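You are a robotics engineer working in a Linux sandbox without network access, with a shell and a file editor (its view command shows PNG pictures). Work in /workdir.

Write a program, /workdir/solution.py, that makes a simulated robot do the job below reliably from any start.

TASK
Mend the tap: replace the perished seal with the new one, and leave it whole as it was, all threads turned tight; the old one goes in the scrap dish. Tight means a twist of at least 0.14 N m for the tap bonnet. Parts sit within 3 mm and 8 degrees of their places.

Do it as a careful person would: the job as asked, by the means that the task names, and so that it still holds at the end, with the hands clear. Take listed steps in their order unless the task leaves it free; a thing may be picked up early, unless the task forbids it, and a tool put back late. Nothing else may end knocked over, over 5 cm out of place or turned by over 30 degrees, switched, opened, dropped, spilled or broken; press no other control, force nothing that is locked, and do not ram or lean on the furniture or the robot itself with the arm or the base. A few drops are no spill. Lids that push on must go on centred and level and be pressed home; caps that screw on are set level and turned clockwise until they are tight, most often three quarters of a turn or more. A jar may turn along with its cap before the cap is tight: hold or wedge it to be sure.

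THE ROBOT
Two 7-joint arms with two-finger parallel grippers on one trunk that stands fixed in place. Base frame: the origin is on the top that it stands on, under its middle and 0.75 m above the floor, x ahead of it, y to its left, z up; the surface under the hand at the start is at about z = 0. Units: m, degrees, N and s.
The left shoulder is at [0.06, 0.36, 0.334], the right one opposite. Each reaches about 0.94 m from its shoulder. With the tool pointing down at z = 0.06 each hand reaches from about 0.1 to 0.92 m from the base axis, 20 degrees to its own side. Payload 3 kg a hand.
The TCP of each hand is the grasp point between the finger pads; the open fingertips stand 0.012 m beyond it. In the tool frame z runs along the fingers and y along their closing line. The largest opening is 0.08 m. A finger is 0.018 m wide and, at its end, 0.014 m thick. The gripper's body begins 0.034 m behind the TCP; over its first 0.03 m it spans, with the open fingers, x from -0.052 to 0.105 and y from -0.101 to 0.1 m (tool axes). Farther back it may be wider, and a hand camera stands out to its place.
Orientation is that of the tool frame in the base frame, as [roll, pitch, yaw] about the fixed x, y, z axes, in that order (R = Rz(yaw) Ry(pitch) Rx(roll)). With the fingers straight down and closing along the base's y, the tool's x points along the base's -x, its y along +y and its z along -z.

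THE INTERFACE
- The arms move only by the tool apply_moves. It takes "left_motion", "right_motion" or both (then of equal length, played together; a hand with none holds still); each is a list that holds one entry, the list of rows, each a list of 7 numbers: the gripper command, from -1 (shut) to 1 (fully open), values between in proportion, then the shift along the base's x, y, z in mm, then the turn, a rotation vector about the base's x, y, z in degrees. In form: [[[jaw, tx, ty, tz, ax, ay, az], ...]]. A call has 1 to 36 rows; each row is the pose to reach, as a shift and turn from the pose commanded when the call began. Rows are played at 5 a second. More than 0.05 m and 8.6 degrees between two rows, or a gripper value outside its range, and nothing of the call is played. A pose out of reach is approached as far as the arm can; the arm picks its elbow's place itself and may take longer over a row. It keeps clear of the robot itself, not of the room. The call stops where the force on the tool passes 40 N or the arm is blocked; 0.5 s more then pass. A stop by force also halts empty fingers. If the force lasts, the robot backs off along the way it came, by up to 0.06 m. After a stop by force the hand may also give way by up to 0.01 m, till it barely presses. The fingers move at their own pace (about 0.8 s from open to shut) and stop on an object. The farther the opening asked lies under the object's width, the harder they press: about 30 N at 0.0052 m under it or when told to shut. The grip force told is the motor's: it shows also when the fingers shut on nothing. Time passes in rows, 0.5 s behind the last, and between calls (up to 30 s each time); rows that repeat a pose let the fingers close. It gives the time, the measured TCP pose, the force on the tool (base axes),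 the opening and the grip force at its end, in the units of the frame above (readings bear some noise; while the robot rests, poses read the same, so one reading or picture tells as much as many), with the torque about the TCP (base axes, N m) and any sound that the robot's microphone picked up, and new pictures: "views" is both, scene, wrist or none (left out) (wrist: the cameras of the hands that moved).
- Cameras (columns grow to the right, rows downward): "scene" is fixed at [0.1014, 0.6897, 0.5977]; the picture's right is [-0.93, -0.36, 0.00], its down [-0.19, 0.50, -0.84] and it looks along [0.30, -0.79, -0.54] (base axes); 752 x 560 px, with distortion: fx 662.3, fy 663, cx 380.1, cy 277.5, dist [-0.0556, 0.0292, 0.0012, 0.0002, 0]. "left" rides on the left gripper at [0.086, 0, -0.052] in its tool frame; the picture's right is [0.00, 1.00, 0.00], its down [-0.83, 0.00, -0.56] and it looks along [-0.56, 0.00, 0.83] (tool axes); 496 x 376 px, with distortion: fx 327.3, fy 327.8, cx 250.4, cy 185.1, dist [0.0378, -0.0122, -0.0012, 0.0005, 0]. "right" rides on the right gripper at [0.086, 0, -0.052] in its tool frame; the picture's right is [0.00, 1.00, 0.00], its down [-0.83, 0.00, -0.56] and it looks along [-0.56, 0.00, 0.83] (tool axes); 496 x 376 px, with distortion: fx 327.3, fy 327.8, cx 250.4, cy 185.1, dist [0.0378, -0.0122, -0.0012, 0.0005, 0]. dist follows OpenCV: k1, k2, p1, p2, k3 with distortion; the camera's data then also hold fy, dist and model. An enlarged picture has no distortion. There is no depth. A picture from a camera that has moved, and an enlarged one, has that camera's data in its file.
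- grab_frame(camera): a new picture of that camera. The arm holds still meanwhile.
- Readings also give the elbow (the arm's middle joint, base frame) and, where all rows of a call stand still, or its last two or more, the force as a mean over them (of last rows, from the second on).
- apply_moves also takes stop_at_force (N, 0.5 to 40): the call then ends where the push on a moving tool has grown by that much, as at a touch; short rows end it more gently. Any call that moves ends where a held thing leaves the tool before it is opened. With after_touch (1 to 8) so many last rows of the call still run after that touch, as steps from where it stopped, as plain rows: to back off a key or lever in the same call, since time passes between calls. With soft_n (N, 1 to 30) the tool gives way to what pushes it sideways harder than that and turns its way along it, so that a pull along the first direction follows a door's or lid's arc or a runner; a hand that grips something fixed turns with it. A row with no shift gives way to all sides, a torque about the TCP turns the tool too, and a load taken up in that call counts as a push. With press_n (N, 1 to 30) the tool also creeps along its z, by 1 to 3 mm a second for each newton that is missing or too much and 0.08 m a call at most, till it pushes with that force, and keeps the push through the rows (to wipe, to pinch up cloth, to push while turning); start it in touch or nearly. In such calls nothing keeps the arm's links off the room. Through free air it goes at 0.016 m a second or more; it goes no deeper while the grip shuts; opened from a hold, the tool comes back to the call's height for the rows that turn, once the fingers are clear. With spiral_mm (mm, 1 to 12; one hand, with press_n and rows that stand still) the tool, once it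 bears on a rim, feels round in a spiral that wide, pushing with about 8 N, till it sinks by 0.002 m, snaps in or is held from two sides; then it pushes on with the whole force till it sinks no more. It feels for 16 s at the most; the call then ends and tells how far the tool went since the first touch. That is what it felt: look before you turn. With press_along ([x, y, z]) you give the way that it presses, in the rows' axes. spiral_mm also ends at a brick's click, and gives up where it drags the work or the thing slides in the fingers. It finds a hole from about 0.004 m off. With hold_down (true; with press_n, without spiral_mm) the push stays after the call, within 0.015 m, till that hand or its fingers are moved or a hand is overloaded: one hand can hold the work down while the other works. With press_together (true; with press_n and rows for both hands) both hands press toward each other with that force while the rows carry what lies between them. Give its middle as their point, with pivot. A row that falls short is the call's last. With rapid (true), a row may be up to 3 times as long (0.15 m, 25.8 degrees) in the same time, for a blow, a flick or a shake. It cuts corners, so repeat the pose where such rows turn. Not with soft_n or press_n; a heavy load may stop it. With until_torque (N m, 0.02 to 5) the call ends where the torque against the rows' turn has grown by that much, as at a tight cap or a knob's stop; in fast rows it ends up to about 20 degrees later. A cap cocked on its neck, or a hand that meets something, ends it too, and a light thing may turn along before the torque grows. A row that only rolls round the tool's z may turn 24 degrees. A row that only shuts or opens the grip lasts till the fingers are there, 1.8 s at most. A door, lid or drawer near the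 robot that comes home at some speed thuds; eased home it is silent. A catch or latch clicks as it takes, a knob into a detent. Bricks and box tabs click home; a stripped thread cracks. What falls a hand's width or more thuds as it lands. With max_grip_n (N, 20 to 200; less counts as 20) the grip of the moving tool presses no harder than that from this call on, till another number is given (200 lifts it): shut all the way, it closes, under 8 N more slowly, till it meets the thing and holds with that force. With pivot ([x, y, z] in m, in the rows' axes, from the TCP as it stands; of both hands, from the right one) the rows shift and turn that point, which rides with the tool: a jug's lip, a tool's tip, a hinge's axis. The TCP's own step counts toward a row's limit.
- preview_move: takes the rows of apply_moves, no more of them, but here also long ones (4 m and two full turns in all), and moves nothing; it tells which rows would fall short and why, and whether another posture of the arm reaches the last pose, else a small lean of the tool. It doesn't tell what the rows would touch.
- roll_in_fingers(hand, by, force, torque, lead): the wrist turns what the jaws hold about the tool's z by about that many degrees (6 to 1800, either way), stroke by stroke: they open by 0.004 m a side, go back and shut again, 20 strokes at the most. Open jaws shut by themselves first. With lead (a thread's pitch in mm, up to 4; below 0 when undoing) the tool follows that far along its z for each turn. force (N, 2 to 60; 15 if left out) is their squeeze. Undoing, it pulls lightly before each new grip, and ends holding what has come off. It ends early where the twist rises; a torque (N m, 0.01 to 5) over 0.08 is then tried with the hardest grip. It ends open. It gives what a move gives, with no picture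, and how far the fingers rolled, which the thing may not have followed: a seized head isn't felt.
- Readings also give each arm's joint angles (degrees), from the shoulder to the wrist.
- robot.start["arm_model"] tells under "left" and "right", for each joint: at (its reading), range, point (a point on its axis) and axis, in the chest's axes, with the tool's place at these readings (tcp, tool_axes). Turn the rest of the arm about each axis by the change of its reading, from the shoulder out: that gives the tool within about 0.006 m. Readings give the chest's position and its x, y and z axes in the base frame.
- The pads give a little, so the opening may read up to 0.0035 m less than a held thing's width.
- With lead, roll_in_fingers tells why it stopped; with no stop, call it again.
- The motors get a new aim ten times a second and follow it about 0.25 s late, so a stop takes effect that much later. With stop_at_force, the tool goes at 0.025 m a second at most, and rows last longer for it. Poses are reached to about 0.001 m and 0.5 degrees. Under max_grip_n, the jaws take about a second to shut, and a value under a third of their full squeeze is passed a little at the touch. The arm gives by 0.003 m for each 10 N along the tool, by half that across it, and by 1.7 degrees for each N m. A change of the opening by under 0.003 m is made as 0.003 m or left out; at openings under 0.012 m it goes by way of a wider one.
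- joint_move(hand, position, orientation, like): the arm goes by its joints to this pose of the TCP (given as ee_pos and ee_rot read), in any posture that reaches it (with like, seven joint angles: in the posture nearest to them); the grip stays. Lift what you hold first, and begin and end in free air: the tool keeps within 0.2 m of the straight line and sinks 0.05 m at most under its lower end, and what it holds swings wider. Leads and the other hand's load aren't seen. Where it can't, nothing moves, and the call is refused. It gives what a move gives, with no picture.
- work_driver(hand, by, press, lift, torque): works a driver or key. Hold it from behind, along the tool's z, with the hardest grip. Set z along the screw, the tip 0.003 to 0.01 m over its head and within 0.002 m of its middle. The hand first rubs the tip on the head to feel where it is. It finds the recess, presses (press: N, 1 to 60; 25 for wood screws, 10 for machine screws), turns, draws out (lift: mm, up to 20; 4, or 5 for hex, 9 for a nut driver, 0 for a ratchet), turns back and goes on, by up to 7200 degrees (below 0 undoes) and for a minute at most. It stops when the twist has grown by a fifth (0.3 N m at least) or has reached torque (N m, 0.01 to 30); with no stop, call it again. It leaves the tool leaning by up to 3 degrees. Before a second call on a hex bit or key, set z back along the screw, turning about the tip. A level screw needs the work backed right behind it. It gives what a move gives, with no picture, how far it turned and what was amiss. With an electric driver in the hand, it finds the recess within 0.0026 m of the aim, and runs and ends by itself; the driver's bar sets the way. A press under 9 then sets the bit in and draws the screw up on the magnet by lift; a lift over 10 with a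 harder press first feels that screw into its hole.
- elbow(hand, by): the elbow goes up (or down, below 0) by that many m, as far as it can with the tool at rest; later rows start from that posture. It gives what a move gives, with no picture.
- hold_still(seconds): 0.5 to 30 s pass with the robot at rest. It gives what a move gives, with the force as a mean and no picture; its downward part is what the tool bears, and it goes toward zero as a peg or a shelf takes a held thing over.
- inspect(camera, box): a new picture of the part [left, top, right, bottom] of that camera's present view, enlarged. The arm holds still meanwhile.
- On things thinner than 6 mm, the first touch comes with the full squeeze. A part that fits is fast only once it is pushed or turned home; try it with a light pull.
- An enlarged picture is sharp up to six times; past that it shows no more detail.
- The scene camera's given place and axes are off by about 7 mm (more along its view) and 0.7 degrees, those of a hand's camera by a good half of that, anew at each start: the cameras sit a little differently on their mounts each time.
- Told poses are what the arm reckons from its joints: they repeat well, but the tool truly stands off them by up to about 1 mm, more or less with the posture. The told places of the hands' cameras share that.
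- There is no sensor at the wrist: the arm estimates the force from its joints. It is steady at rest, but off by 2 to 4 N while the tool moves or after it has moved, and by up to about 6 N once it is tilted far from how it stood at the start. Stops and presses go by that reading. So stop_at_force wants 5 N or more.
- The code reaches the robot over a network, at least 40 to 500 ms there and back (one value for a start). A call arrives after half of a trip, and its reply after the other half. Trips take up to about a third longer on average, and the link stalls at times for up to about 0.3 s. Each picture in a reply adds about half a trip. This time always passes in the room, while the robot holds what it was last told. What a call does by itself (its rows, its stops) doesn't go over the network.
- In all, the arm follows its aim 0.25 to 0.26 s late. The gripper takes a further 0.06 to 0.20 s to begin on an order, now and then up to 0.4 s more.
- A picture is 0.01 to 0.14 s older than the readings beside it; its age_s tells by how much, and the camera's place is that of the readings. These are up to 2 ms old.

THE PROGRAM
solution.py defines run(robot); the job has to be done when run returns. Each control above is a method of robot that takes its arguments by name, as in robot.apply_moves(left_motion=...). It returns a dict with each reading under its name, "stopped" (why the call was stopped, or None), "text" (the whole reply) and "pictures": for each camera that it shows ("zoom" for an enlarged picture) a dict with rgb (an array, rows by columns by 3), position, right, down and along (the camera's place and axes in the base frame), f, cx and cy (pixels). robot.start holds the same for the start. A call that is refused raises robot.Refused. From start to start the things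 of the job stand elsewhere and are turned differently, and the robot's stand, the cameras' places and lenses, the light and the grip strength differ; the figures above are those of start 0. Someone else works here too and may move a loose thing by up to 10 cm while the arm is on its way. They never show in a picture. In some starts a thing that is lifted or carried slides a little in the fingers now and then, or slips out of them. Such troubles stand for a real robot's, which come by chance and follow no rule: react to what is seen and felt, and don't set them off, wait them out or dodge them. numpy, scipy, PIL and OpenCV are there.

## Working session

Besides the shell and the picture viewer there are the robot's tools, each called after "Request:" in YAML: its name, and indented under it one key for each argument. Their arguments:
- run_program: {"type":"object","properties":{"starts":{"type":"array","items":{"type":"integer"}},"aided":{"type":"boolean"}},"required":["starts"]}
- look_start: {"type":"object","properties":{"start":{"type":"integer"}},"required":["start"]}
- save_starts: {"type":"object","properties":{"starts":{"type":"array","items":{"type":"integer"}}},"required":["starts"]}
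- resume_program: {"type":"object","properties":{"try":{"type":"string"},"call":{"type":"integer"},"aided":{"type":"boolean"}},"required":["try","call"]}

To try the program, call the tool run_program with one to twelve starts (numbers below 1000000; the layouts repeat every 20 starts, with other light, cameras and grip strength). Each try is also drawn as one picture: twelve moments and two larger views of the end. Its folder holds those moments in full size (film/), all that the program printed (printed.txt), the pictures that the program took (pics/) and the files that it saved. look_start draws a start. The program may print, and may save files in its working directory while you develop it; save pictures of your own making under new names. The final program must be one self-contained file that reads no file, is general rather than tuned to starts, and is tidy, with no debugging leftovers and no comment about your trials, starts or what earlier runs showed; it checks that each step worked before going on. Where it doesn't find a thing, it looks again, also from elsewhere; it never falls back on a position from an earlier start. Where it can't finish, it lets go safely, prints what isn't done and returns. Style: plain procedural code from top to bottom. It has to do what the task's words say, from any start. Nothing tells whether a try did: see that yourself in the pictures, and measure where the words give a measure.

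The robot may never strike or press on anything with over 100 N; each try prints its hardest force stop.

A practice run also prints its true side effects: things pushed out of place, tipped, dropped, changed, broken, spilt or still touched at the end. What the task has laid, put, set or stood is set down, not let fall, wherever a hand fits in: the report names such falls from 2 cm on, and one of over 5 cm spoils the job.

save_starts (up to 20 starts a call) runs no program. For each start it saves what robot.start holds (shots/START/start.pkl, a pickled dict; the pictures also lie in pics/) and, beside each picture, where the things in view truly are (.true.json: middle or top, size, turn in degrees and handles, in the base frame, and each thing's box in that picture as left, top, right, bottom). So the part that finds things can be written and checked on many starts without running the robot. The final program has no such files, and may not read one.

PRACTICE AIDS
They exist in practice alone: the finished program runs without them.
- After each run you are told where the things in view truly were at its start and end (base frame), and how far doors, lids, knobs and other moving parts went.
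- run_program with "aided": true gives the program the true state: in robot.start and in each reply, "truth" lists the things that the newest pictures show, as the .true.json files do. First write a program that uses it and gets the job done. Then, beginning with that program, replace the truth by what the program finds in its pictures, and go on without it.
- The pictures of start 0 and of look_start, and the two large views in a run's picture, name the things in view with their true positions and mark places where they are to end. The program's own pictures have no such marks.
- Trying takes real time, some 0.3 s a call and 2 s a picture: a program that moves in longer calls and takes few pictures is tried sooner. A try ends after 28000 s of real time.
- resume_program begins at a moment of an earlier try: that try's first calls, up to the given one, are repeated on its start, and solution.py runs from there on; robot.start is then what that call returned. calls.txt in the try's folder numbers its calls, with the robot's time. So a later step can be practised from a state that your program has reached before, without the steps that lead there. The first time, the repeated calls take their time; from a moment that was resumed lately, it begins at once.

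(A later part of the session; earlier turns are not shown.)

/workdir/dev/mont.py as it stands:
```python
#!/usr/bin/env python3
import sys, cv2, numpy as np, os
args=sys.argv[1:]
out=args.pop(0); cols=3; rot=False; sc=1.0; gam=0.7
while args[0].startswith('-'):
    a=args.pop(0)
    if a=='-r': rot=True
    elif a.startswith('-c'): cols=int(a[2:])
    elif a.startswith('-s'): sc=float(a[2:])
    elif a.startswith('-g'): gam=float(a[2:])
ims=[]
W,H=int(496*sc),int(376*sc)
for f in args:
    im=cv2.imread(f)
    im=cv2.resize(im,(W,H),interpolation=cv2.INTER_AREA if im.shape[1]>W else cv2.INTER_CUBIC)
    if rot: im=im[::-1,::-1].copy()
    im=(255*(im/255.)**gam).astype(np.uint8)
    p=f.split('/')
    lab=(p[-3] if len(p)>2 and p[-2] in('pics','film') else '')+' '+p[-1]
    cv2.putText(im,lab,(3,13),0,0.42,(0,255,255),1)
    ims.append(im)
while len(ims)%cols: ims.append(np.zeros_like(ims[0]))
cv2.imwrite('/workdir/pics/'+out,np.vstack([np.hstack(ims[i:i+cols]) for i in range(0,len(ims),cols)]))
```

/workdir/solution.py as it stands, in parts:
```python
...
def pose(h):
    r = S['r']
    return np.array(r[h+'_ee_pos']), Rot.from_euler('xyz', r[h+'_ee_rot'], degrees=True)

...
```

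Request:
resume_program:
  try: "004_start0"
  call: 40
  aided: true

```text
start 0: the program ran to its end; ended at 178 s after 56 calls; force stops 0; side effects: tap bonnet is still touched; picture: runs/005_start0/film.png
truly, at the start (base frame, m): tap stand middle [0.346, -0.018, 0.049], turned -97.0 degrees; new seal middle [0.262, -0.203, 0.028], turned -134.0 degrees; tap bonnet middle [0.339, -0.017, 0.117], turned -97.0 degrees; tap scrap top [0.306, 0.179, 0.009], turned -89.0 degrees; tap leaflet middle [0.598, -0.063, 0.133], turned -91.0 degrees; tap kit tray middle [0.354, 0.01, 0.007], turned -89.0 degrees; scrap dish middle [0.306, 0.179, 0.016], turned -89.0 degrees
truly, at the end (base frame, m): tap stand middle [0.357, -0.021, 0.049], turned -94.0 degrees; new seal middle [0.263, -0.203, 0.028], turned -135.0 degrees; tap spring middle [0.35, -0.022, 0.098], turned -95.0 degrees; tap bonnet middle [0.349, -0.021, 0.117], turned -94.0 degrees; perished seal middle [0.349, -0.021, 0.098], turned -92.0 degrees; tap scrap top [0.307, 0.179, 0.009], turned -89.0 degrees; tap kit tray middle [0.354, 0.01, 0.007], turned -89.0 degrees; scrap dish middle [0.307, 0.179, 0.016], turned -89.0 degrees; tap leaflet middle [0.598, -0.063, 0.133], turned -91.0 degrees
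, 0.123]
tight t 170.2 [0.3344, -0.0202, 0.1398] [179.9, 0.3, -171.2] F [-3.6, 2.0, -0.6] T [-0.09, 0.06, -0.2] open 0.0 g 23.2 j [135.5, 36.6, -77.8, 139.5, 53.5, 45.9, 26.1] stop stopped in row 4 (left hand): the held thing left the tool; the commanded pose is now the measured one
       tap stand [0.357, -0.021, 0.05] y-94.0 t1 [0.005, 0.094]; new seal [0.263, -0.203, 0.028] y-135.0 t0 [0.005, 0.051]; tap spring [0.35, -0.021, 0.099] y-95.0 t1 [0.088, 0.11]; tap bonnet [0.35, -0.02, 0.118] y-94.0 t1 [0.081, 0.154]; perished seal [0.35, -0.02, 0.099] y-92.0 t1 [0.076, 0.122]
tight t 172.1 [0.3347, -0.0202, 0.1399] [179.7, 0.2, -176.0] F [-3.2, 2.9, 1.5] T [-0.09, 0.1, -0.06] open 0.0 g 23.5 j [135.0, 35.5, -77.3, 139.5, 52.3, 45.4, 22.1] stop None
       tap stand [0.356, -0.021, 0.049] y-94.0 t0 [0.005, 0.094]; new seal [0.263, -0.203, 0.028] y-135.0 t0 [0.005, 0.051]; tap spring [0.35, -0.021, 0.098] y-95.0 t0 [0.087, 0.109]; tap bonnet [0.35, -0.02, 0.117] y-94.0 t0 [0.081, 0.154]; perished seal [0.35, -0.02, 0.098] y-92.0 t0 [0.075, 0.121]
tight t 173.9 [0.335, -0.0197, 0.1397] [179.8, 0.2, 178.9] F [-2.8, 2.6, 1.0] T [0.01, 0.16, -0.17] open 0.0 g 23.1 j [134.7, 34.4, -76.9, 139.8, 51.3, 44.4, 17.5] stop None
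       tap stand [0.356, -0.021, 0.049] y-94.0 t0 [0.005, 0.093]; new seal [0.263, -0.203, 0.028] y-135.0 t0 [0.005, 0.051]; tap spring [0.35, -0.022, 0.098] y-95.0 t0 [0.087, 0.109]; tap bonnet [0.349, -0.02, 0.117] y-94.0 t0 [0.081, 0.153]; perished seal [0.349, -0.02, 0.098] y-92.0 t0 [0.075, 0.121]
tight t 175.7 [0.3353, -0.0194, 0.1401] [179.9, 0.3, 174.1] F [-5.2, 2.9, 2.3] T [-0.14, -0.29, -0.04] open 0.0 g 23.4 j [134.4, 33.2, -76.6, 140.1, 50.1, 43.4, 13.4] stop None
       tap stand [0.356, -0.021, 0.049] y-94.0 t0 [0.005, 0.093]; new seal [0.263, -0.203, 0.028] y-135.0 t0 [0.005, 0.051]; tap spring [0.35, -0.022, 0.098] y-95.0 t0 [0.087, 0.109]; tap bonnet [0.349, -0.02, 0.117] y-94.0 t0 [0.081, 0.153]; perished seal [0.349, -0.02, 0.098] y-92.0 t0 [0.075, 0.121]
tight t 177.5 [0.3348, -0.0192, 0.14] [179.8, 0.4, 169.3] F [-5.7, 4.8, 2.0] T [-0.1, -0.26, -0.16] open 0.0 g 23.2 j [134.2, 32.2, -76.2, 140.3, 48.9, 42.6, 9.5] stop None
       tap stand [0.357, -0.021, 0.049] y-94.0 t0 [0.005, 0.093]; new seal [0.263, -0.203, 0.028] y-135.0 t0 [0.005, 0.051]; tap spring [0.35, -0.022, 0.098] y-95.0 t0 [0.087, 0.109]; tap bonnet [0.349, -0.021, 0.117] y-94.0 t0 [0.081, 0.153]; perished seal [0.349, -0.021, 0.098] y-92.0 t0 [0.075, 0.121]
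```

```bash
cd /workdir/runs/005_start0; python3 - <<'EOF'
import re
for l in open('printed.txt'):
    l=l.rstrip()
    if l.startswith('       '):
        m=re.search(r'tap stand (\[.*?\] y\S+ t\d+)',l); n=re.search(r'tap bonnet (\[.*?\] y\S+ t\d+)',l)
        print('         S',m and m.group(1),'B',n and n.group(1))
    elif not l.startswith(('open','back')):
        print(re.sub(r' j \[.*?\]| stop None','',l)[:200])
EOF
```

```text
s t 74.1 [0.3388, -0.017, 0.2106] [-179.7, 0.4, -97.0] F [0.2, 1.1, -0.9] T [-0.17, -0.15, -0.22] open 0.0086 g 30.1
dn t 75.4 [0.3396, -0.0168, 0.1849] [180.0, -0.1, -97.0] F [0.5, 0.6, 0.9] T [0.0, -0.05, -0.22] open 0.0086 g 29.8
dn t 77.1 [0.3386, -0.0171, 0.1547] [180.0, -0.1, -97.0] F [1.1, 1.1, 1.5] T [0.02, 0.0, -0.09] open 0.0086 g 30.6
dn t 79.7 [0.3389, -0.0163, 0.1457] [180.0, -0.1, -97.0] F [-0.3, 3.6, 3.2] T [-0.08, -0.05, -0.31] open 0.0086 g 30.6 stop stopped in row 10 (left hand): the force on the tool changed by as much as w
         S [0.346, -0.018, 0.049] y-97.0 t0 B [0.339, -0.017, 0.123] y-97.0 t0
turn t 81.5 [0.3396, -0.0171, 0.1455] [179.9, 0.1, 173.2] F [-0.1, 3.0, 5.6] T [-0.18, -0.09, -0.1] open 0.0086 g 29.0
         S [0.346, -0.018, 0.049] y-97.0 t0 B [0.339, -0.017, 0.123] y173.0 t0
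turn t 83.2 [0.3386, -0.0175, 0.1447] [-180.0, 0.1, 83.0] F [-0.2, 2.7, 4.8] T [-0.25, -0.12, -0.04] open 0.0086 g 29.8
         S [0.346, -0.018, 0.049] y-97.0 t0 B [0.339, -0.017, 0.122] y83.0 t0
grip t 89.4 [0.3388, -0.0169, 0.1433] [180.0, 0.1, -96.9] F [-1.2, 0.5, 1.0] T [-0.01, 0.0, -0.16] open 0.0086 g 30.4
turn t 90.9 [0.3387, -0.0168, 0.1428] [179.9, 0.1, 172.9] F [-0.4, 1.7, 1.2] T [-0.16, -0.2, -0.41] open 0.0086 g 29.9
         S [0.346, -0.018, 0.049] y-97.0 t0 B [0.339, -0.017, 0.122] y-7.0 t0
turn t 92.5 [0.3386, -0.0168, 0.1424] [180.0, 0.1, 83.1] F [0.4, 1.4, 1.7] T [0.02, -0.16, -0.16] open 0.0086 g 29.8
         S [0.346, -0.018, 0.049] y-97.0 t0 B [0.339, -0.017, 0.121] y-97.0 t0
grip t 98.3 [0.3385, -0.0173, 0.1424] [180.0, 0.1, -96.7] F [-0.4, 0.0, 1.4] T [0.04, -0.24, -0.09] open 0.0086 g 30.1
turn t 99.9 [0.3382, -0.0169, 0.1419] [179.9, 0.2, 173.1] F [0.9, 1.5, 0.6] T [-0.08, -0.12, -0.08] open 0.0086 g 30.0
         S [0.346, -0.018, 0.049] y-97.0 t0 B [0.339, -0.017, 0.121] y173.0 t0
turn t 101.5 [0.339, -0.0166, 0.1412] [180.0, 0.1, 82.8] F [-2.0, 4.2, 2.5] T [0.0, -0.01, -0.3] open 0.0086 g 30.1
         S [0.346, -0.018, 0.049] y-97.0 t0 B [0.339, -0.017, 0.12] y83.0 t0
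grip t 107.6 [0.3391, -0.0168, 0.1416] [179.7, -0.2, -97.0] F [-1.6, 2.2, 1.3] T [-0.07, -0.23, -0.25] open 0.0086 g 30.1
turn t 109.2 [0.3391, -0.017, 0.1411] [179.9, -0.1, 173.2] F [-1.4, 1.6, 0.5] T [-0.07, -0.25, -0.13] open 0.0086 g 30.0
         S [0.346, -0.018, 0.049] y-97.0 t0 B [0.339, -0.017, 0.12] y-7.0 t0
turn t 110.9 [0.3388, -0.0171, 0.1406] [-180.0, -0.1, 83.3] F [-0.3, 1.9, 1.5] T [-0.38, -0.06, -0.14] open 0.0086 g 30.5
         S [0.346, -0.018, 0.049] y-97.0 t0 B [0.339, -0.017, 0.119] y-96.0 t0
grip t 116.5 [0.3387, -0.0175, 0.1403] [180.0, 0.1, -96.7] F [0.6, 1.4, 2.0] T [-0.21, -0.15, -0.11] open 0.0086 g 30.2
turn t 118.0 [0.3383, -0.0169, 0.1397] [-180.0, 0.1, 173.3] F [0.7, 1.4, 0.6] T [-0.22, -0.01, -0.32] open 0.0086 g 29.6
         S [0.346, -0.018, 0.049] y-97.0 t0 B [0.339, -0.017, 0.119] y173.0 t0
turn t 119.6 [0.3391, -0.0168, 0.1393] [-180.0, 0.0, 82.8] F [-1.0, 4.7, 2.4] T [-0.05, 0.06, -0.21] open 0.0086 g 30.0
         S [0.346, -0.018, 0.049] y-97.0 t0 B [0.339, -0.017, 0.118] y83.0 t0
grip t 125.2 [0.3389, -0.0175, 0.1392] [-180.0, 0.2, -96.7] F [-0.1, 0.3, 0.7] T [-0.03, -0.16, -0.31] open 0.0086 g 30.6
turn t 127.6 [0.3387, -0.0169, 0.1385] [-180.0, 0.1, 128.0] F [-0.5, 6.8, 2.6] T [-0.32, -0.02, -0.18] open 0.0086 g 29.4
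         S [0.346, -0.018, 0.049] y-97.0 t0 B [0.339, -0.017, 0.117] y-52.0 t0
     ["left hand out of reach, approached as far as the arm can: row 9 (row 9: the arm would meet the robot's body; short by 0.0 m and 19.0 degrees)"]
grip t 134.0 [0.339, -0.0169, 0.139] [179.8, 0.0, -70.3] F [-0.5, 2.4, 2.0] T [-0.09, -0.11, -0.25] open 0.0086 g 30.6
tight t 135.8 [0.339, -0.0169, 0.1389] [179.8, 0.0, -75.0] F [0.1, 1.1, 2.3] T [-0.09, -0.14, -0.22] open 0.0086 g 30.2
         S [0.346, -0.018, 0.049] y-97.0 t0 B [0.339, -0.017, 0.117] y-75.0 t0
tight t 137.6 [0.339, -0.0169, 0.1389] [179.9, 0.0, -79.9] F [1.2, 0.5, 1.0] T [-0.04, -0.12, -0.03] open 0.0086 g 29.7
         S [0.346, -0.018, 0.049] y-97.0 t0 B [0.339, -0.017, 0.117] y-80.0 t0
tight t 139.4 [0.339, -0.0169, 0.1389] [179.9, 0.0, -84.8] F [1.0, 1.1, 0.0] T [-0.11, -0.11, -0.08] open 0.0086 g 29.4
         S [0.346, -0.018, 0.049] y-97.0 t0 B [0.339, -0.017, 0.117] y-85.0 t0
tight t 141.2 [0.339, -0.0169, 0.1388] [180.0, 0.0, -90.1] F [0.8, 1.6, 0.9] T [-0.16, -0.06, -0.08] open 0.0086 g 29.9
         S [0.346, -0.018, 0.049] y-97.0 t0 B [0.339, -0.017, 0.117] y-90.0 t0
tight t 143.1 [0.339, -0.0169, 0.1388] [-180.0, 0.0, -94.9] F [0.7, 1.3, 1.3] T [-0.12, -0.16, 0.04] open 0.0086 g 30.4
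         S [0.346, -0.018, 0.049] y-97.0 t0 B [0.339, -0.017, 0.117] y-94.0 t0
tight t 144.9 [0.339, -0.0169, 0.1388] [180.0, 0.0, -99.2] F [0.6, 0.1, 1.5] T [0.07, -0.07, 0.36] open 0.0088 g 30.6
         S [0.346, -0.018, 0.049] y-97.0 t0 B [0.339, -0.017, 0.117] y-97.0 t0
tight t 146.8 [0.339, -0.0172, 0.1388] [-180.0, 0.0, -103.9] F [0.0, 0.6, 0.9] T [-0.03, -0.03, 0.38] open 0.0103 g 30.3
         S [0.346, -0.018, 0.049] y-97.0 t0 B [0.339, -0.017, 0.117] y-97.0 t0
tight t 148.6 [0.3388, -0.0177, 0.1388] [-180.0, 0.0, -109.1] F [0.4, -0.7, 0.8] T [0.11, 0.07, 0.45] open 0.0118 g 29.6
         S [0.346, -0.018, 0.049] y-97.0 t0 B [0.339, -0.017, 0.117] y-97.0 t0
tight t 150.4 [0.3386, -0.018, 0.1388] [179.8, -0.1, -114.2] F [-2.0, -2.2, 0.6] T [-0.02, -0.03, 0.36] open 0.0132 g 29.7
         S [0.346, -0.018, 0.049] y-97.0 t0 B [0.339, -0.017, 0.117] y-97.0 t0
tight t 152.2 [0.3379, -0.0181, 0.1387] [179.8, 0.0, -119.1] F [-2.7, -0.4, 2.5] T [0.02, 0.19, 0.46] open 0.0145 g 30.1
         S [0.346, -0.018, 0.049] y-97.0 t0 B [0.338, -0.017, 0.117] y-98.0 t0
tight t 154.0 [0.3376, -0.0184, 0.1386] [179.6, 0.1, -124.4] F [-5.2, -1.1, 2.5] T [-0.08, 0.13, 0.51] open 0.0158 g 30.0
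         S [0.346, -0.017, 0.049] y-98.0 t0 B [0.339, -0.016, 0.117] y-98.0 t0
tight t 155.8 [0.338, -0.018, 0.1386] [179.5, 0.0, -129.2] F [-5.2, -0.6, 2.8] T [-0.04, 0.01, 0.58] open 0.0166 g 30.0
         S [0.347, -0.017, 0.049] y-99.0 t0 B [0.339, -0.016, 0.117] y-99.0 t0
tight t 157.7 [0.338, -0.0172, 0.1385] [179.8, 0.0, -134.1] F [-1.8, 0.1, 1.8] T [0.07, 0.09, 0.54] open 0.0181 g 29.8
         S [0.347, -0.016, 0.049] y-99.0 t0 B [0.34, -0.015, 0.117] y-99.0 t0
tight t 159.4 [0.3373, -0.0176, 0.1384] [179.6, 0.0, -139.1] F [-3.4, -0.1, 1.6] T [0.03, 0.04, 0.55] open 0.0191 g 29.8
         S [0.347, -0.016, 0.049] y-99.0 t0 B [0.34, -0.015, 0.117] y-100.0 t0
tight t 161.3 [0.3369, -0.0177, 0.1385] [179.6, 0.1, -144.3] F [-5.9, -0.5, 1.5] T [-0.01, -0.14, 0.47] open 0.0199 g 30.3
         S [0.347, -0.016, 0.049] y-99.0 t0 B [0.34, -0.015, 0.117] y-100.0 t0
tight t 163.1 [0.3365, -0.0177, 0.1388] [179.5, 0.0, -149.5] F [-7.2, -0.2, 2.6] T [0.04, -0.07, 0.45] open 0.0206 g 30.3
         S [0.348, -0.016, 0.049] y-100.0 t0 B [0.341, -0.015, 0.117] y-100.0 t0
tight t 164.9 [0.3369, -0.0177, 0.1393] [179.6, -0.1, -154.5] F [-6.4, 2.0, 2.0] T [0.22, -0.1, 0.32] open 0.021 g 29.9
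         S [0.348, -0.016, 0.05] y-100.0 t1 B [0.342, -0.015, 0.118] y-100.0 t1
tight t 166.7 [0.3368, -0.0176, 0.1396] [179.6, 0.1, -159.5] F [-7.6, 2.7, 6.6] T [0.22, -0.07, 0.39] open 0.0212 g 30.5
         S [0.349, -0.016, 0.05] y-100.0 t1 B [0.343, -0.015, 0.118] y-100.0 t1
tight t 168.5 [0.3369, -0.0172, 0.14] [179.5, 0.0, -164.6] F [-8.0, 3.1, 5.5] T [0.19, 0.04, 0.18] open 0.021 g 30.1
         S [0.35, -0.016, 0.05] y-100.0 t2 B [0.344, -0.015, 0.119] y-100.0 t2
tight t 170.2 [0.3344, -0.0202, 0.1398] [179.9, 0.3, -171.2] F [-3.6, 2.0, -0.6] T [-0.09, 0.06, -0.2] open 0.0 g 23.2 stop stopped in row 4 (left hand): the held thing left the tool; the commanded po
         S [0.357, -0.021, 0.05] y-94.0 t1 B [0.35, -0.02, 0.118] y-94.0 t1
tight t 172.1 [0.3347, -0.0202, 0.1399] [179.7, 0.2, -176.0] F [-3.2, 2.9, 1.5] T [-0.09, 0.1, -0.06] open 0.0 g 23.5
         S [0.356, -0.021, 0.049] y-94.0 t0 B [0.35, -0.02, 0.117] y-94.0 t0
tight t 173.9 [0.335, -0.0197, 0.1397] [179.8, 0.2, 178.9] F [-2.8, 2.6, 1.0] T [0.01, 0.16, -0.17] open 0.0 g 23.1
         S [0.356, -0.021, 0.049] y-94.0 t0 B [0.349, -0.02, 0.117] y-94.0 t0
tight t 175.7 [0.3353, -0.0194, 0.1401] [179.9, 0.3, 174.1] F [-5.2, 2.9, 2.3] T [-0.14, -0.29, -0.04] open 0.0 g 23.4
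         S [0.356, -0.021, 0.049] y-94.0 t0 B [0.349, -0.02, 0.117] y-94.0 t0
tight t 177.5 [0.3348, -0.0192, 0.14] [179.8, 0.4, 169.3] F [-5.7, 4.8, 2.0] T [-0.1, -0.26, -0.16] open 0.0 g 23.2
         S [0.357, -0.021, 0.049] y-94.0 t0 B [0.349, -0.021, 0.117] y-94.0 t0
```

```bash
cd /workdir; cat > dev/p1_motion.py <<'EOF'
import cv2
import numpy as np
from scipy.ndimage import map_coordinates
from scipy.optimize import least_squares
from scipy.spatial.transform import Rotation

HANDS = ("left", "right")
SIDE = {"left": 1, "right": -1}
OTHER = {"left": "right", "right": "left"}
X, Y, Z = np.eye(3)

arms = {}
world = {}


# ---------------------------------------------------------------- geometry

def unit(v):
    return v / max(np.linalg.norm(v), 1e-12)


def turn(axis, degrees=1.0):
    return cv2.Rodrigues(np.radians(degrees) * np.asarray(axis, float))[0]


def turn_between(a, b):
    """The rotation vector (degrees, base axes) that takes frame a to frame b."""
    return Rotation.from_matrix(b @ a.T).as_rotvec(degrees=True)


def wrap(angle, period=360):
    return (angle + period / 2) % period - period / 2


def heading(v):
    return np.degrees(np.arctan2(v[1], v[0]))


def downward(yaw, lean=0.0):
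    """A tool frame with the fingers down; a positive lean raises the camera's side."""
    return turn(Z, yaw) @ turn(Y, lean) @ np.diag([-1.0, 1.0, -1.0])


def yaw_of(frame):
    return heading(frame[:, 1]) - 90


def at_height(p, z):
    return np.array([p[0], p[1], z])


# ---------------------------------------------------------------- the arms

def chain(hand, joints):
    """The tool's place and frame, and each joint's point and axis, at these joint angles."""
    model = arms[hand]["model"]
    frame, origin, points, axes = np.eye(3), world["chest"], [], []
    for axis, point, angle in zip(model["axis"], model["point"], joints - model["at"]):
        points.append(origin + frame @ point)
        axes.append(frame @ axis)
        frame = frame @ turn(axis, angle)
        origin = points[-1] - frame @ point
    return origin + frame @ model["tcp"], frame @ model["tool_axes"].T, np.array(points), np.array(axes)


def middle_yaw(hand, p):
    """The tool's yaw over p with the last joint in the middle of its range."""
    model = arms[hand]["model"]
    return heading(p - model["point"][0]) + SIDE[hand] * model["range"][6].mean()


def posture(hand, p, frame):
    """Elbow-up joint angles for a tool pose and their least distance from a limit (degrees)."""
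    model = arms[hand]["model"]
    low, high = model["range"].T
    middle = (low + high) / 2
    joints = np.array([-SIDE[hand] * heading(p - model["point"][0]), 15, 0, 130, 0, 40,
                       middle[6] + SIDE[hand] * wrap(yaw_of(frame) - middle_yaw(hand, p))])
    freedom = np.array([1, 1, 0.3, 1, 1, 1, 1])
    for _ in range(30):
        tcp, tool, points, axes = chain(hand, joints)
        error = np.r_[p - tcp, 0.3 * np.radians(turn_between(tool, frame))]
        if np.linalg.norm(error) < 0.001:
            joints[6] = middle[6] + wrap(joints[6] - middle[6])
            return joints, np.minimum(joints - low, high - joints).min()
        jacobian = np.vstack([np.cross(axes, tcp - points).T, 0.3 * axes.T]) * freedom
        step = np.degrees(freedom * (jacobian.T @ np.linalg.solve(jacobian @ jacobian.T + 2e-4 * np.eye(6), error)))
        joints = joints + step * min(1, 20 / np.abs(step).max())
    return joints, -90.0


def take_in(reply):
    """Keep the readings of a reply."""
    for hand in HANDS:
        arms[hand].update(p=np.array(reply[hand + "_ee_pos"]),
                          frame=Rotation.from_euler("xyz", reply[hand + "_ee_rot"], degrees=True).as_matrix(),
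                          force=np.array(reply[hand + "_ft_force"]), torque=np.array(reply[hand + "_wrist_torque"]),
                          opening=reply[hand + "_opening"], joints=np.array(reply[hand + "_joint angles"]))
    return reply


def rows_for(hand, poses):
    arm = arms[hand]
    p0, frame0 = arm["aim"]
    return [[[arm["jaw"], *(1000 * (p - p0)).tolist(), *turn_between(frame0, frame).tolist()] for p, frame in poses]]


def play(robot, paths, **options):
    """Play a list of poses for each hand in paths. Returns the last reply."""
    for first in range(0, len(next(iter(paths.values()))), 36):
        motions = {hand + "_motion": rows_for(hand, poses[first:first + 36]) for hand, poses in paths.items()}
        reply = take_in(robot.apply_moves(**motions, **options))
        reply["short"] = "out of reach" in reply["text"]
        diverted = reply["stopped"] or reply["short"] or "soft_n" in options or "press_n" in options
        for hand, poses in paths.items():
            arm = arms[hand]
            arm["aim"] = (arm["p"], arm["frame"]) if diverted else poses[first:first + 36][-1]
        if reply["stopped"] or reply["short"]:
            break
    return reply


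def line(hand, start, end, step=0.035, rows=1):
    """Poses from start to end, eased at both ends, turning the way that the last joint allows."""
    (p0, frame0), (p1, frame1) = start, end
    yaw0, yaw1 = (middle_yaw(hand, p) + wrap(yaw_of(frame) - middle_yaw(hand, p)) for p, frame in (start, end))
    lean = turn_between(turn(Z, -yaw0) @ frame0, turn(Z, -yaw1) @ frame1)
    count = max(rows, int(1.3 * max(np.linalg.norm(p1 - p0) / step, (abs(yaw1 - yaw0) + np.linalg.norm(lean)) / 8.4)) + 1)
    shares = np.arange(1, count + 1) / count
    shares -= 0.3 * np.sin(2 * np.pi * shares) / (2 * np.pi)
    return [(p0 + s * (p1 - p0), turn(Z, yaw0 + s * (yaw1 - yaw0)) @ turn(lean, s) @ turn(Z, -yaw0) @ frame0)
            for s in shares]


def go(robot, hand, p, frame=None, step=0.035, **options):
    start = arms[hand]["aim"]
    return play(robot, {hand: line(hand, start, (p, start[1] if frame is None else frame), step)}, **options)


def go_both(robot, ends, **options):
    count = max(len(line(hand, arms[hand]["aim"], ends[hand])) for hand in ends)
    return play(robot, {hand: line(hand, arms[hand]["aim"], ends[hand], rows=count) for hand in ends}, **options)


def settle(robot, hand, p, frame):
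    """Trim away what the arm is still off this pose."""
    arm = arms[hand]
    for _ in range(3):
        shift, twist = p - arm["p"], turn_between(arm["frame"], frame)
        if np.linalg.norm(shift[:2]) < 0.0003 and np.linalg.norm(twist) < 0.35:
            break
        play(robot, {hand: [(arm["aim"][0] + 0.6 * shift, turn(twist, 0.6) @ arm["aim"][1])]})


def begin(robot):
    world.clear()
    world["chest"] = np.array(robot.start["chest position"])
    for hand in HANDS:
        arms[hand] = {"jaw": 1.0, "model": {key: np.array(value) for key, value in robot.start["arm_model"][hand].items()}}
    take_in(robot.start)
    for hand in HANDS:
        arms[hand]["aim"] = arms[hand]["p"], arms[hand]["frame"]
EOF
cat > dev/dbg.py <<'EOF'

# ======== development only
import pickle as _pk, time as _tm
class Spy:
    def __init__(s, robot):
        s.r = robot; s.start = robot.start; s.Refused = robot.Refused; s.log = []; s.n = 0; s.t0=_tm.time()
    def __getattr__(s, name):
        f = getattr(s.r, name)
        def call(**kw):
            import inspect as _in
            r = f(**kw); s.n += 1
            who = '/'.join(fr.function for fr in _in.stack(0)[1:9][::-1] if fr.function not in ('run','main','<module>','play','_run','<dictcomp>','<listcomp>'))
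            s.log.append(dict(n=s.n, name=name, who=who, kw=kw, reply={k:({c:dict(p) for c,p in v.items()} if k=='pictures' else v) for k,v in r.items()}, arms={h:{k:v for k,v in a.items() if k not in('model','views')} for h,a in arms.items()}))
            if r.get('truth'): TRUE.update({t['name']: t for t in r['truth']})
            hs = [h for h in HANDS if h+'_motion' in kw or kw.get('hand')==h]
            if 'time' in r and hs:
                for h in hs:
                    print(f"#{s.n} {r['time']:.0f}s {who} {h[0]}", r[h+'_ee_pos'], r[h+'_ee_rot'], 'F', r[h+'_ft_force'], 'Tz', r[h+'_wrist_torque'][2], 'o', r[h+'_opening'], r[h+'_grasp_force'], 'j', [round(a) for a in r[h+'_joint angles']])
                extra = [l[:300] for l in r['text'].split('\n') if not l.startswith(('left_','right_','chest','time','truth')) and 'joints allow' not in l]
                if extra: print('   !', extra)
            elif name=='preview_move': print(f"#{s.n} preview", r['text'][:300].replace('\n',' | '))
            return r
        return call
    def save(s):
        for e in s.log:
            for p in e['reply'].get('pictures', {}).values():
                p['png'] = cv2.imencode('.png', p.pop('rgb'))[1]
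        _pk.dump(dict(start=s.start, log=s.log), open('log.pkl','wb'))
        print('real s', round(_tm.time()-s.t0), 'cpu', round(_tm.process_time()))
TRUE = {}
_run = run
def run(robot):
    s = Spy(robot)
    TRUE.update({t['name']: t for t in robot.start.get('truth', [])})
    import io, sys, contextlib
    buf = io.StringIO()
    try:
        with contextlib.redirect_stdout(buf):
            _run(s)
    finally:
        open('trace.txt','w').write(buf.getvalue())
        print('\n'.join([l for l in buf.getvalue().split('\n') if l and not l.startswith(('#','   '))][-8:])[-700:])
        s.save()
EOF
cat > dev/e5.py <<'EOF'

def project0(pic, P):
    d = np.asarray(P, float) - pic['position']
    z = d @ pic['along']; x = d @ pic['right']/z; y = d @ pic['down']/z
    return np.array([pic['cx']+pic['f']*x, pic['cy']+pic['f']*y]), z
def zoom(robot, cam, pic, P, rad):
    (u, v), z = project0(pic, P)
    H, W = pic['rgb'].shape[:2]
    hh = min(H/2, rad/z*pic['f']); hw = hh*W/H
    u = np.clip(u, hw, W-hw); v = np.clip(v, hh, H-hh)
    return robot.inspect(camera=cam, box=[int(u-hw), int(v-hh), int(u+hw), int(v+hh)])
def run(robot):
    begin(robot)
    go_both(robot, {h: (at_height(arms[h]['p'], max(arms[h]['p'][2], 0.33)), downward(0)) for h in HANDS})
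    go_both(robot, {h: (np.array([0.36, SIDE[h]*0.17, 0.42]), downward(0, 30)) for h in HANDS}, views='wrist')
    b = np.array(TRUE['tap bonnet']['centre'])
    for h in HANDS:
        o = OTHER[h]
        m = middle_yaw(h, b)
        go(robot, o, np.array([0.42, SIDE[o]*0.5, 0.36]), downward(0))
        for k, (d, z) in enumerate(((90, 0.26), (0, 0.19), (-90, 0.19))):
            r = go(robot, h, at_height(b, z), downward(m+SIDE[h]*d), views='wrist')
            print('   err', np.round(1000*(arms[h]['p']-at_height(b,z)),1))
            zoom(robot, h, r['pictures'][h], b+[0,0,0.008], 0.04)
        settle(robot, h, at_height(b, z), downward(m+SIDE[h]*d))
        go(robot, h, at_height(b, 0.26))
EOF
cat dev/p1_motion.py dev/e5.py dev/dbg.py > solution.py; python3 - <<'EOF'
import pickle,time,types
exec(open('/workdir/dev/p1_motion.py').read())
r=types.SimpleNamespace(start=pickle.load(open('/workdir/shots/0/start.pkl','rb')))
begin(r)
t=time.time()
for h in HANDS:
  for p in ([0.339,-0.017,0.14],[0.262,-0.203,0.045],[0.284,-0.134,0.11],[0.273,0.307,0.05],[0.335,0.137,0.11]):
    p=np.array(p); q,m=posture(h,p,downward(middle_yaw(h,p)+20)); print(h,p,q.round(),round(m))
  q,m=posture(h,np.array([0.36, SIDE[h]*0.17, 0.42]), downward(0, 30)); print(q.round(),m)
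print(time.time()-t)
EOF
```

```text
left [ 0.339 -0.017  0.14 ] [ 54.   7.   0. 144.  -0.  30. -25.] 30
left [ 0.262 -0.203  0.045] [ 70.  35.   0. 116.  -0.  30. -25.] 58
left [ 0.284 -0.134  0.11 ] [ 66.  20.   0. 129.  -0.  31. -25.] 45
left [0.273 0.307 0.05 ] [ 14.   2.   0. 185.   0.  -6. -25.] -11
left [0.335 0.137 0.11 ] [ 39.  -3.   0. 164.  -0.  19. -25.] 10
[ 25. -19.  -0. 124.  12. 102.  24.] 49.90658070946934
right [ 0.339 -0.017  0.14 ] [ 51.   3.   0. 149.  -0.  28. -65.] 25
right [ 0.262 -0.203  0.045] [ 38.   5.  -0. 179.   0.  -4. -65.] -5
right [ 0.284 -0.134  0.11 ] [ 45.  -8.   0. 171.  -0.  17. -65.] 3
right [0.273 0.307 0.05 ] [ 72.  48.   0.  89.  -0.  43. -65.] 51
right [0.335 0.137 0.11 ] [ 61.  23.   0. 124.  -0.  33. -65.] 50
[ 25. -19.  -0. 124.  12. 102.  24.] 49.903511956358784
0.011617183685302734
```

Request:
run_program:
  starts: [2,3,4,6,10,11,13,14,16,18]
  aided: true

```text
start 2: the program ran to its end; ended at 42 s after 21 calls; force stops 0; side effects: none; picture: runs/006_start2/film.png
truly, at the start (base frame, m): tap stand middle [0.251, -0.014, 0.049], turned -77.0 degrees; new seal middle [0.198, -0.262, 0.028], turned 49.0 degrees; tap bonnet middle [0.243, -0.016, 0.117], turned -77.0 degrees; tap scrap top [0.163, 0.138, 0.009], turned -81.0 degrees; tap leaflet middle [0.525, -0.027, 0.133], turned -92.0 degrees
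truly, at the end (base frame, m): tap stand middle [0.251, -0.014, 0.049], turned -77.0 degrees; new seal middle [0.198, -0.262, 0.028], turned 49.0 degrees; tap bonnet middle [0.243, -0.016, 0.117], turned -77.0 degrees; tap scrap top [0.163, 0.138, 0.009], turned -81.0 degrees; tap kit tray middle [0.234, -0.022, 0.007], turned -81.0 degrees; scrap dish middle [0.163, 0.138, 0.016], turned -81.0 degrees; tap leaflet middle [0.525, -0.027, 0.133], turned -92.0 degrees

real s 57 cpu 1

start 3: the program ran to its end; ended at 46 s after 21 calls; force stops 0; side effects: none; picture: runs/006_start3/film.png
truly, at the start (base frame, m): tap stand middle [0.234, 0.003, 0.049], turned -99.0 degrees; new seal middle [0.156, -0.141, 0.028], turned -98.0 degrees; tap bonnet middle [0.227, 0.004, 0.117], turned -99.0 degrees; tap scrap top [0.192, 0.2, 0.009], turned -89.0 degrees; tap leaflet middle [0.523, 0.041, 0.133], turned -89.0 degrees; scrap dish middle [0.192, 0.2, 0.016], turned -89.0 degrees; tap kit tray middle [0.241, 0.031, 0.007], turned -89.0 degrees
truly, at the end (base frame, m): tap stand middle [0.234, 0.003, 0.049], turned -99.0 degrees; new seal middle [0.156, -0.141, 0.028], turned -98.0 degrees; tap bonnet middle [0.227, 0.004, 0.117], turned -99.0 degrees; tap scrap top [0.192, 0.2, 0.009], turned -89.0 degrees; tap kit tray middle [0.241, 0.031, 0.007], turned -89.0 degrees; scrap dish middle [0.192, 0.2, 0.016], turned -89.0 degrees; tap leaflet middle [0.523, 0.041, 0.133], turned -89.0 degrees

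real s 64 cpu 1

start 4: the program ran to its end; ended at 40 s after 21 calls; force stops 0; side effects: none; picture: runs/006_start4/film.png
truly, at the start (base frame, m): tap stand middle [0.379, -0.061, 0.049], turned -75.0 degrees; new seal middle [0.204, -0.172, 0.023], turned 28.0 degrees; tap bonnet middle [0.372, -0.063, 0.117], turned -75.0 degrees; tap scrap top [0.31, 0.126, 0.009], turned -88.0 degrees; tap leaflet middle [0.617, -0.231, 0.133], turned -88.0 degrees; scrap dish middle [0.31, 0.126, 0.016], turned -88.0 degrees; tap kit tray middle [0.361, -0.042, 0.007], turned -88.0 degrees
truly, at the end (base frame, m): tap stand middle [0.379, -0.061, 0.049], turned -75.0 degrees; new seal middle [0.204, -0.172, 0.023], turned 28.0 degrees; tap bonnet middle [0.372, -0.063, 0.117], turned -75.0 degrees; tap scrap top [0.31, 0.126, 0.009], turned -88.0 degrees; tap kit tray middle [0.361, -0.042, 0.007], turned -88.0 degrees; scrap dish middle [0.31, 0.126, 0.016], turned -88.0 degrees; tap leaflet middle [0.617, -0.231, 0.133], turned -88.0 degrees

real s 55 cpu 1

start 6: the program ran to its end; ended at 42 s after 21 calls; force stops 0; side effects: none; picture: runs/006_start6/film.png
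truly, at the start (base frame, m): tap stand middle [0.394, 0.096, 0.049], turned -77.0 degrees; new seal middle [0.293, -0.109, 0.028], turned -154.0 degrees; tap bonnet middle [0.386, 0.095, 0.117], turned -77.0 degrees; tap scrap top [0.32, 0.255, 0.009], turned -91.0 degrees; tap leaflet middle [0.619, 0.017, 0.133], turned -90.0 degrees; scrap dish middle [0.32, 0.255, 0.016], turned -91.0 degrees
truly, at the end (base frame, m): tap stand middle [0.394, 0.096, 0.049], turned -77.0 degrees; new seal middle [0.293, -0.109, 0.028], turned -154.0 degrees; tap bonnet middle [0.386, 0.095, 0.117], turned -77.0 degrees; tap scrap top [0.32, 0.255, 0.009], turned -91.0 degrees; tap kit tray middle [0.362, 0.084, 0.007], turned -91.0 degrees; tap leaflet middle [0.619, 0.017, 0.133], turned -90.0 degrees; scrap dish middle [0.32, 0.255, 0.016], turned -91.0 degrees

real s 55 cpu 1

start 10: the program ran to its end; ended at 50 s after 22 calls; force stops 0; side effects: none; picture: runs/006_start10/film.png
truly, at the start (base frame, m): tap stand middle [0.373, -0.009, 0.049], turned -85.0 degrees; new seal middle [0.339, -0.244, 0.028], turned 11.0 degrees; tap bonnet middle [0.366, -0.009, 0.117], turned -85.0 degrees; tap scrap top [0.298, 0.161, 0.009], turned -89.0 degrees; tap leaflet middle [0.621, 0.088, 0.133], turned -87.0 degrees; scrap dish middle [0.298, 0.161, 0.016], turned -89.0 degrees; tap kit tray middle [0.345, -0.009, 0.007], turned -89.0 degrees
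truly, at the end (base frame, m): tap stand middle [0.373, -0.009, 0.049], turned -85.0 degrees; new seal middle [0.339, -0.244, 0.028], turned 11.0 degrees; tap bonnet middle [0.366, -0.009, 0.117], turned -85.0 degrees; tap scrap top [0.298, 0.161, 0.009], turned -89.0 degrees; tap kit tray middle [0.345, -0.009, 0.007], turned -89.0 degrees; scrap dish middle [0.298, 0.161, 0.016], turned -89.0 degrees; tap leaflet middle [0.621, 0.088, 0.133], turned -87.0 degrees

real s 63 cpu 1

start 11: the program ran to its end; ended at 40 s after 21 calls; force stops 0; side effects: none; picture: runs/006_start11/film.png
truly, at the start (base frame, m): tap stand middle [0.321, 0.088, 0.049], turned -103.0 degrees; new seal middle [0.193, -0.154, 0.028], turned -178.0 degrees; tap bonnet middle [0.313, 0.09, 0.117], turned -103.0 degrees; tap scrap top [0.257, 0.25, 0.009], turned -91.0 degrees; tap leaflet middle [0.551, 0.014, 0.133], turned -86.0 degrees; scrap dish middle [0.257, 0.25, 0.016], turned -91.0 degrees; tap kit tray middle [0.298, 0.079, 0.007], turned -91.0 degrees
truly, at the end (base frame, m): tap stand middle [0.321, 0.088, 0.049], turned -103.0 degrees; new seal middle [0.193, -0.154, 0.028], turned -178.0 degrees; tap bonnet middle [0.313, 0.09, 0.117], turned -103.0 degrees; tap scrap top [0.257, 0.25, 0.009], turned -91.0 degrees; tap kit tray middle [0.298, 0.079, 0.007], turned -91.0 degrees; tap leaflet middle [0.551, 0.014, 0.133], turned -86.0 degrees; scrap dish middle [0.257, 0.25, 0.016], turned -91.0 degrees

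real s 57 cpu 1

start 13: the program ran to its end; ended at 48 s after 24 calls; force stops 0; side effects: none; picture: runs/006_start13/film.png
truly, at the start (base frame, m): tap stand middle [0.226, 0.008, 0.049], turned -82.0 degrees; new seal middle [0.147, -0.056, 0.028], turned 56.0 degrees; tap bonnet middle [0.218, 0.007, 0.117], turned -82.0 degrees; tap leaflet middle [0.507, 0.05, 0.133], turned -88.0 degrees; tap kit tray middle [0.23, 0.023, 0.007], turned -81.0 degrees
truly, at the end (base frame, m): tap stand middle [0.226, 0.008, 0.049], turned -82.0 degrees; new seal middle [0.147, -0.056, 0.028], turned 56.0 degrees; tap bonnet middle [0.218, 0.007, 0.117], turned -82.0 degrees; tap scrap top [0.158, 0.184, 0.009], turned -81.0 degrees; tap kit tray middle [0.23, 0.023, 0.007], turned -81.0 degrees; scrap dish middle [0.158, 0.184, 0.016], turned -81.0 degrees; tap leaflet middle [0.507, 0.05, 0.133], turned -88.0 degrees

real s 65 cpu 1

start 14: the program ran to its end; ended at 45 s after 21 calls; force stops 0; side effects: none; picture: runs/006_start14/film.png
truly, at the start (base frame, m): tap stand middle [0.314, 0.023, 0.049], turned -103.0 degrees; new seal middle [0.203, 0.022, 0.023], turned -122.0 degrees; tap bonnet middle [0.306, 0.024, 0.117], turned -103.0 degrees; tap scrap top [0.293, 0.23, 0.009], turned -90.0 degrees; tap leaflet middle [0.607, 0.149, 0.133], turned -97.0 degrees; tap kit tray middle [0.338, 0.06, 0.007], turned -90.0 degrees; scrap dish middle [0.293, 0.23, 0.016], turned -90.0 degrees
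truly, at the end (base frame, m): tap stand middle [0.314, 0.023, 0.049], turned -103.0 degrees; new seal middle [0.203, 0.022, 0.023], turned -122.0 degrees; tap bonnet middle [0.306, 0.024, 0.117], turned -103.0 degrees; tap scrap top [0.293, 0.23, 0.009], turned -90.0 degrees; tap kit tray middle [0.338, 0.06, 0.007], turned -90.0 degrees; scrap dish middle [0.293, 0.23, 0.016], turned -90.0 degrees; tap leaflet middle [0.607, 0.149, 0.133], turned -97.0 degrees

real s 60 cpu 1

start 16: the program ran to its end; ended at 44 s after 18 calls; force stops 0; side effects: none; picture: runs/006_start16/film.png
truly, at the start (base frame, m): tap stand middle [0.343, 0.137, 0.049], turned -88.0 degrees; new seal middle [0.246, 0.22, 0.028], turned 104.0 degrees; tap bonnet middle [0.335, 0.137, 0.117], turned -88.0 degrees; tap scrap top [0.273, 0.307, 0.009], turned -84.0 degrees; tap leaflet middle [0.609, 0.097, 0.133], turned -94.0 degrees; tap kit tray middle [0.335, 0.143, 0.007], turned -84.0 degrees; scrap dish middle [0.273, 0.307, 0.016], turned -84.0 degrees
truly, at the end (base frame, m): tap stand middle [0.343, 0.137, 0.049], turned -88.0 degrees; new seal middle [0.246, 0.22, 0.028], turned 104.0 degrees; tap bonnet middle [0.335, 0.137, 0.117], turned -88.0 degrees; tap scrap top [0.273, 0.307, 0.009], turned -84.0 degrees; tap kit tray middle [0.335, 0.143, 0.007], turned -84.0 degrees; scrap dish middle [0.273, 0.307, 0.016], turned -84.0 degrees; tap leaflet middle [0.609, 0.097, 0.133], turned -94.0 degrees

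real s 59 cpu 1

start 18: the program ran to its end; ended at 44 s after 23 calls; force stops 0; side effects: none; picture: runs/006_start18/film.png
truly, at the start (base frame, m): tap stand middle [0.291, -0.137, 0.049], turned -112.0 degrees; new seal middle [0.181, -0.093, 0.028], turned 22.0 degrees; tap bonnet middle [0.284, -0.134, 0.117], turned -112.0 degrees; tap scrap top [0.211, 0.068, 0.009], turned -87.0 degrees; tap leaflet middle [0.514, -0.065, 0.133], turned -91.0 degrees
truly, at the end (base frame, m): tap stand middle [0.291, -0.137, 0.049], turned -112.0 degrees; new seal middle [0.181, -0.093, 0.028], turned 22.0 degrees; tap bonnet middle [0.284, -0.134, 0.117], turned -112.0 degrees; tap scrap top [0.211, 0.068, 0.009], turned -87.0 degrees; tap kit tray middle [0.265, -0.099, 0.007], turned -87.0 degrees; tap leaflet middle [0.514, -0.065, 0.133], turned -91.0 degrees; scrap dish middle [0.211, 0.068, 0.016], turned -87.0 degrees

real s 59 cpu 1
```

```bash
cd /workdir/runs; ls; cat *_start18/trace.txt | cut -c1-200
```

```text
002_start0
003_start0
004_start0
005_start0
006_start10
006_start11
006_start13
006_start14
006_start16
006_start18
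006_start2
006_start3
006_start4
006_start6
#1 1s _run_module_as_main/_run_code/go_both l [0.536, 0.062, 0.3704] [-180.0, 0.0, 180.0] F [-0.3, 0.1, 0.0] Tz 0.01 o 0.08 0.0 j [27, 1, 5, 112, 0, 67, 32]
#1 1s _run_module_as_main/_run_code/go_both r [0.4461, -0.3511, 0.3407] [-179.9, 0.0, -179.9] F [0.0, -0.1, 0.0] Tz 0.01 o 0.08 0.1 j [2, -29, 0, 146, 0, 63, 1]
#2 3s _run_module_as_main/_run_code/go_both l [0.3602, 0.1699, 0.4206] [-179.9, -30.0, -179.8] F [1.7, -1.5, 0.2] Tz 0.05 o 0.08 0.1 j [24, -19, 0, 124, 12, 102, 24]
#2 3s _run_module_as_main/_run_code/go_both r [0.3592, -0.1698, 0.4198] [-179.7, -29.9, 179.9] F [-0.2, -2.0, 0.6] Tz -0.16 o 0.08 0.1 j [11, -20, 12, 124, 15, 103, 21]
#3 7s _run_module_as_main/_run_code/go r [0.4195, -0.4999, 0.3599] [179.7, 0.1, 180.0] F [-1.7, 1.0, -0.9] Tz -0.05 o 0.08 0.0 j [-5, -31, -15, 144, -8, 66, -14]
#4 10s _run_module_as_main/_run_code/go l [0.2834, -0.1349, 0.26] [-179.9, -0.1, 159.7] F [-1.1, 0.1, 0.1] Tz 0.09 o 0.08 0.1 j [40, 4, 26, 125, -2, 51, 47]
   err [-0.6 -0.9  0. ]
#6 14s _run_module_as_main/_run_code/go l [0.2843, -0.1342, 0.1898] [-179.8, -0.2, 69.4] F [0.1, -0.2, 0.3] Tz 0.18 o 0.08 0.2 j [34, 12, 32, 128, -10, 42, -38]
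   err [ 0.3 -0.2 -0.2]
#8 18s _run_module_as_main/_run_code/go l [0.2839, -0.1344, 0.1901] [180.0, 0.0, -20.6] F [0.4, 0.0, 1.6] Tz 0.08 o 0.08 0.1 j [25, 14, 41, 128, -14, 42, -125]
   err [-0.1 -0.4  0.1]
#10 19s _run_module_as_main/_run_code/settle l [0.2839, -0.1345, 0.1901] [180.0, 0.0, -20.5] F [0.5, 0.1, 1.5] Tz 0.07 o 0.08 0.1 j [25, 14, 41, 128, -14, 43, -125]
#11 20s _run_module_as_main/_run_code/settle l [0.2846, -0.1337, 0.1901] [180.0, 0.0, -20.5] F [0.8, -0.1, 0.7] Tz 0.03 o 0.08 0.0 j [25, 14, 41, 128, -14, 42, -126]
#12 21s _run_module_as_main/_run_code/settle l [0.2846, -0.1337, 0.1901] [180.0, 0.0, -20.5] F [0.8, -0.1, 0.7] Tz 0.02 o 0.08 0.1 j [25, 14, 41, 128, -14, 42, -126]
#13 22s _run_module_as_main/_run_code/go l [0.2835, -0.134, 0.2599] [180.0, 0.0, -20.5] F [0.8, -0.8, -0.7] Tz 0.12 o 0.08 0.0 j [22, 5, 44, 125, -5, 51, -131]
#14 29s _run_module_as_main/_run_code/go l [0.4198, 0.5002, 0.3599] [179.8, -0.1, -179.9] F [-0.3, -0.5, 1.4] Tz 0.04 o 0.08 0.1 j [-41, -32, 18, 144, 10, 67, -30]
#15 33s _run_module_as_main/_run_code/go r [0.2834, -0.1345, 0.26] [179.9, 0.2, 180.0] F [0.1, -2.0, 0.2] Tz -0.07 o 0.08 0.1 j [22, -40, 25, 164, 19, 55, 30]
   err [-0.6 -0.5  0. ]
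#17 37s _run_module_as_main/_run_code/go r [0.2841, -0.1336, 0.1904] [179.7, 0.0, -89.9] F [-0.8, -1.1, 0.9] Tz 0.07 o 0.08 0.1 j [39, -27, 8, 169, 6, 38, -49]
   err [0.1 0.4 0.4]
#19 41s _run_module_as_main/_run_code/go r [0.2834, -0.1341, 0.1896] [-179.9, 0.0, 0.4] F [-1.0, -1.4, -0.6] Tz 0.05 o 0.08 0.1 j [54, -27, -11, 170, -8, 37, -130]
   err [-0.6 -0.1 -0.4]
#21 42s _run_module_as_main/_run_code/settle r [0.284, -0.1336, 0.1905] [-179.9, 0.0, 0.2] F [-1.2, -2.0, -0.4] Tz 0.05 o 0.08 0.1 j [54, -27, -11, 169, -8, 37, -129]
#22 43s _run_module_as_main/_run_code/settle r [0.2839, -0.1338, 0.1903] [-179.9, 0.0, 0.2] F [-0.7, -1.6, -0.3] Tz 0.04 o 0.08 0.1 j [54, -27, -11, 169, -8, 37, -129]
#23 44s _run_module_as_main/_run_code/go r [0.2838, -0.1341, 0.2604] [179.9, 0.0, 0.2] F [-0.3, -0.9, -0.9] Tz -0.1 o 0.08 0.1 j [54, -38, -10, 164, -7, 53, -129]
```

```bash
cd /workdir/runs; grep -h '!' 006*/trace.txt | sort | uniq -c; ls 006_start18/pics | grep png | tr '\n' ' '; /workdir/dev/mont.py a1.png -r -c4 -s0.8 -g1 006_start{2,6,11,13,16,18}/pics/002_{left,right}.png
```

```text
     15    ! ['head pan, tilt: [1.0, 59.9]']
000_left.png 000_right.png 000_scene.png 002_left.png 002_right.png 005_left.png 006_zoom.png 007_left.png 009_zoom.png 010_left.png 011_zoom.png 019_right.png 020_zoom.png 021_right.png 023_zoom.png 024_right.png 025_zoom.png 
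```

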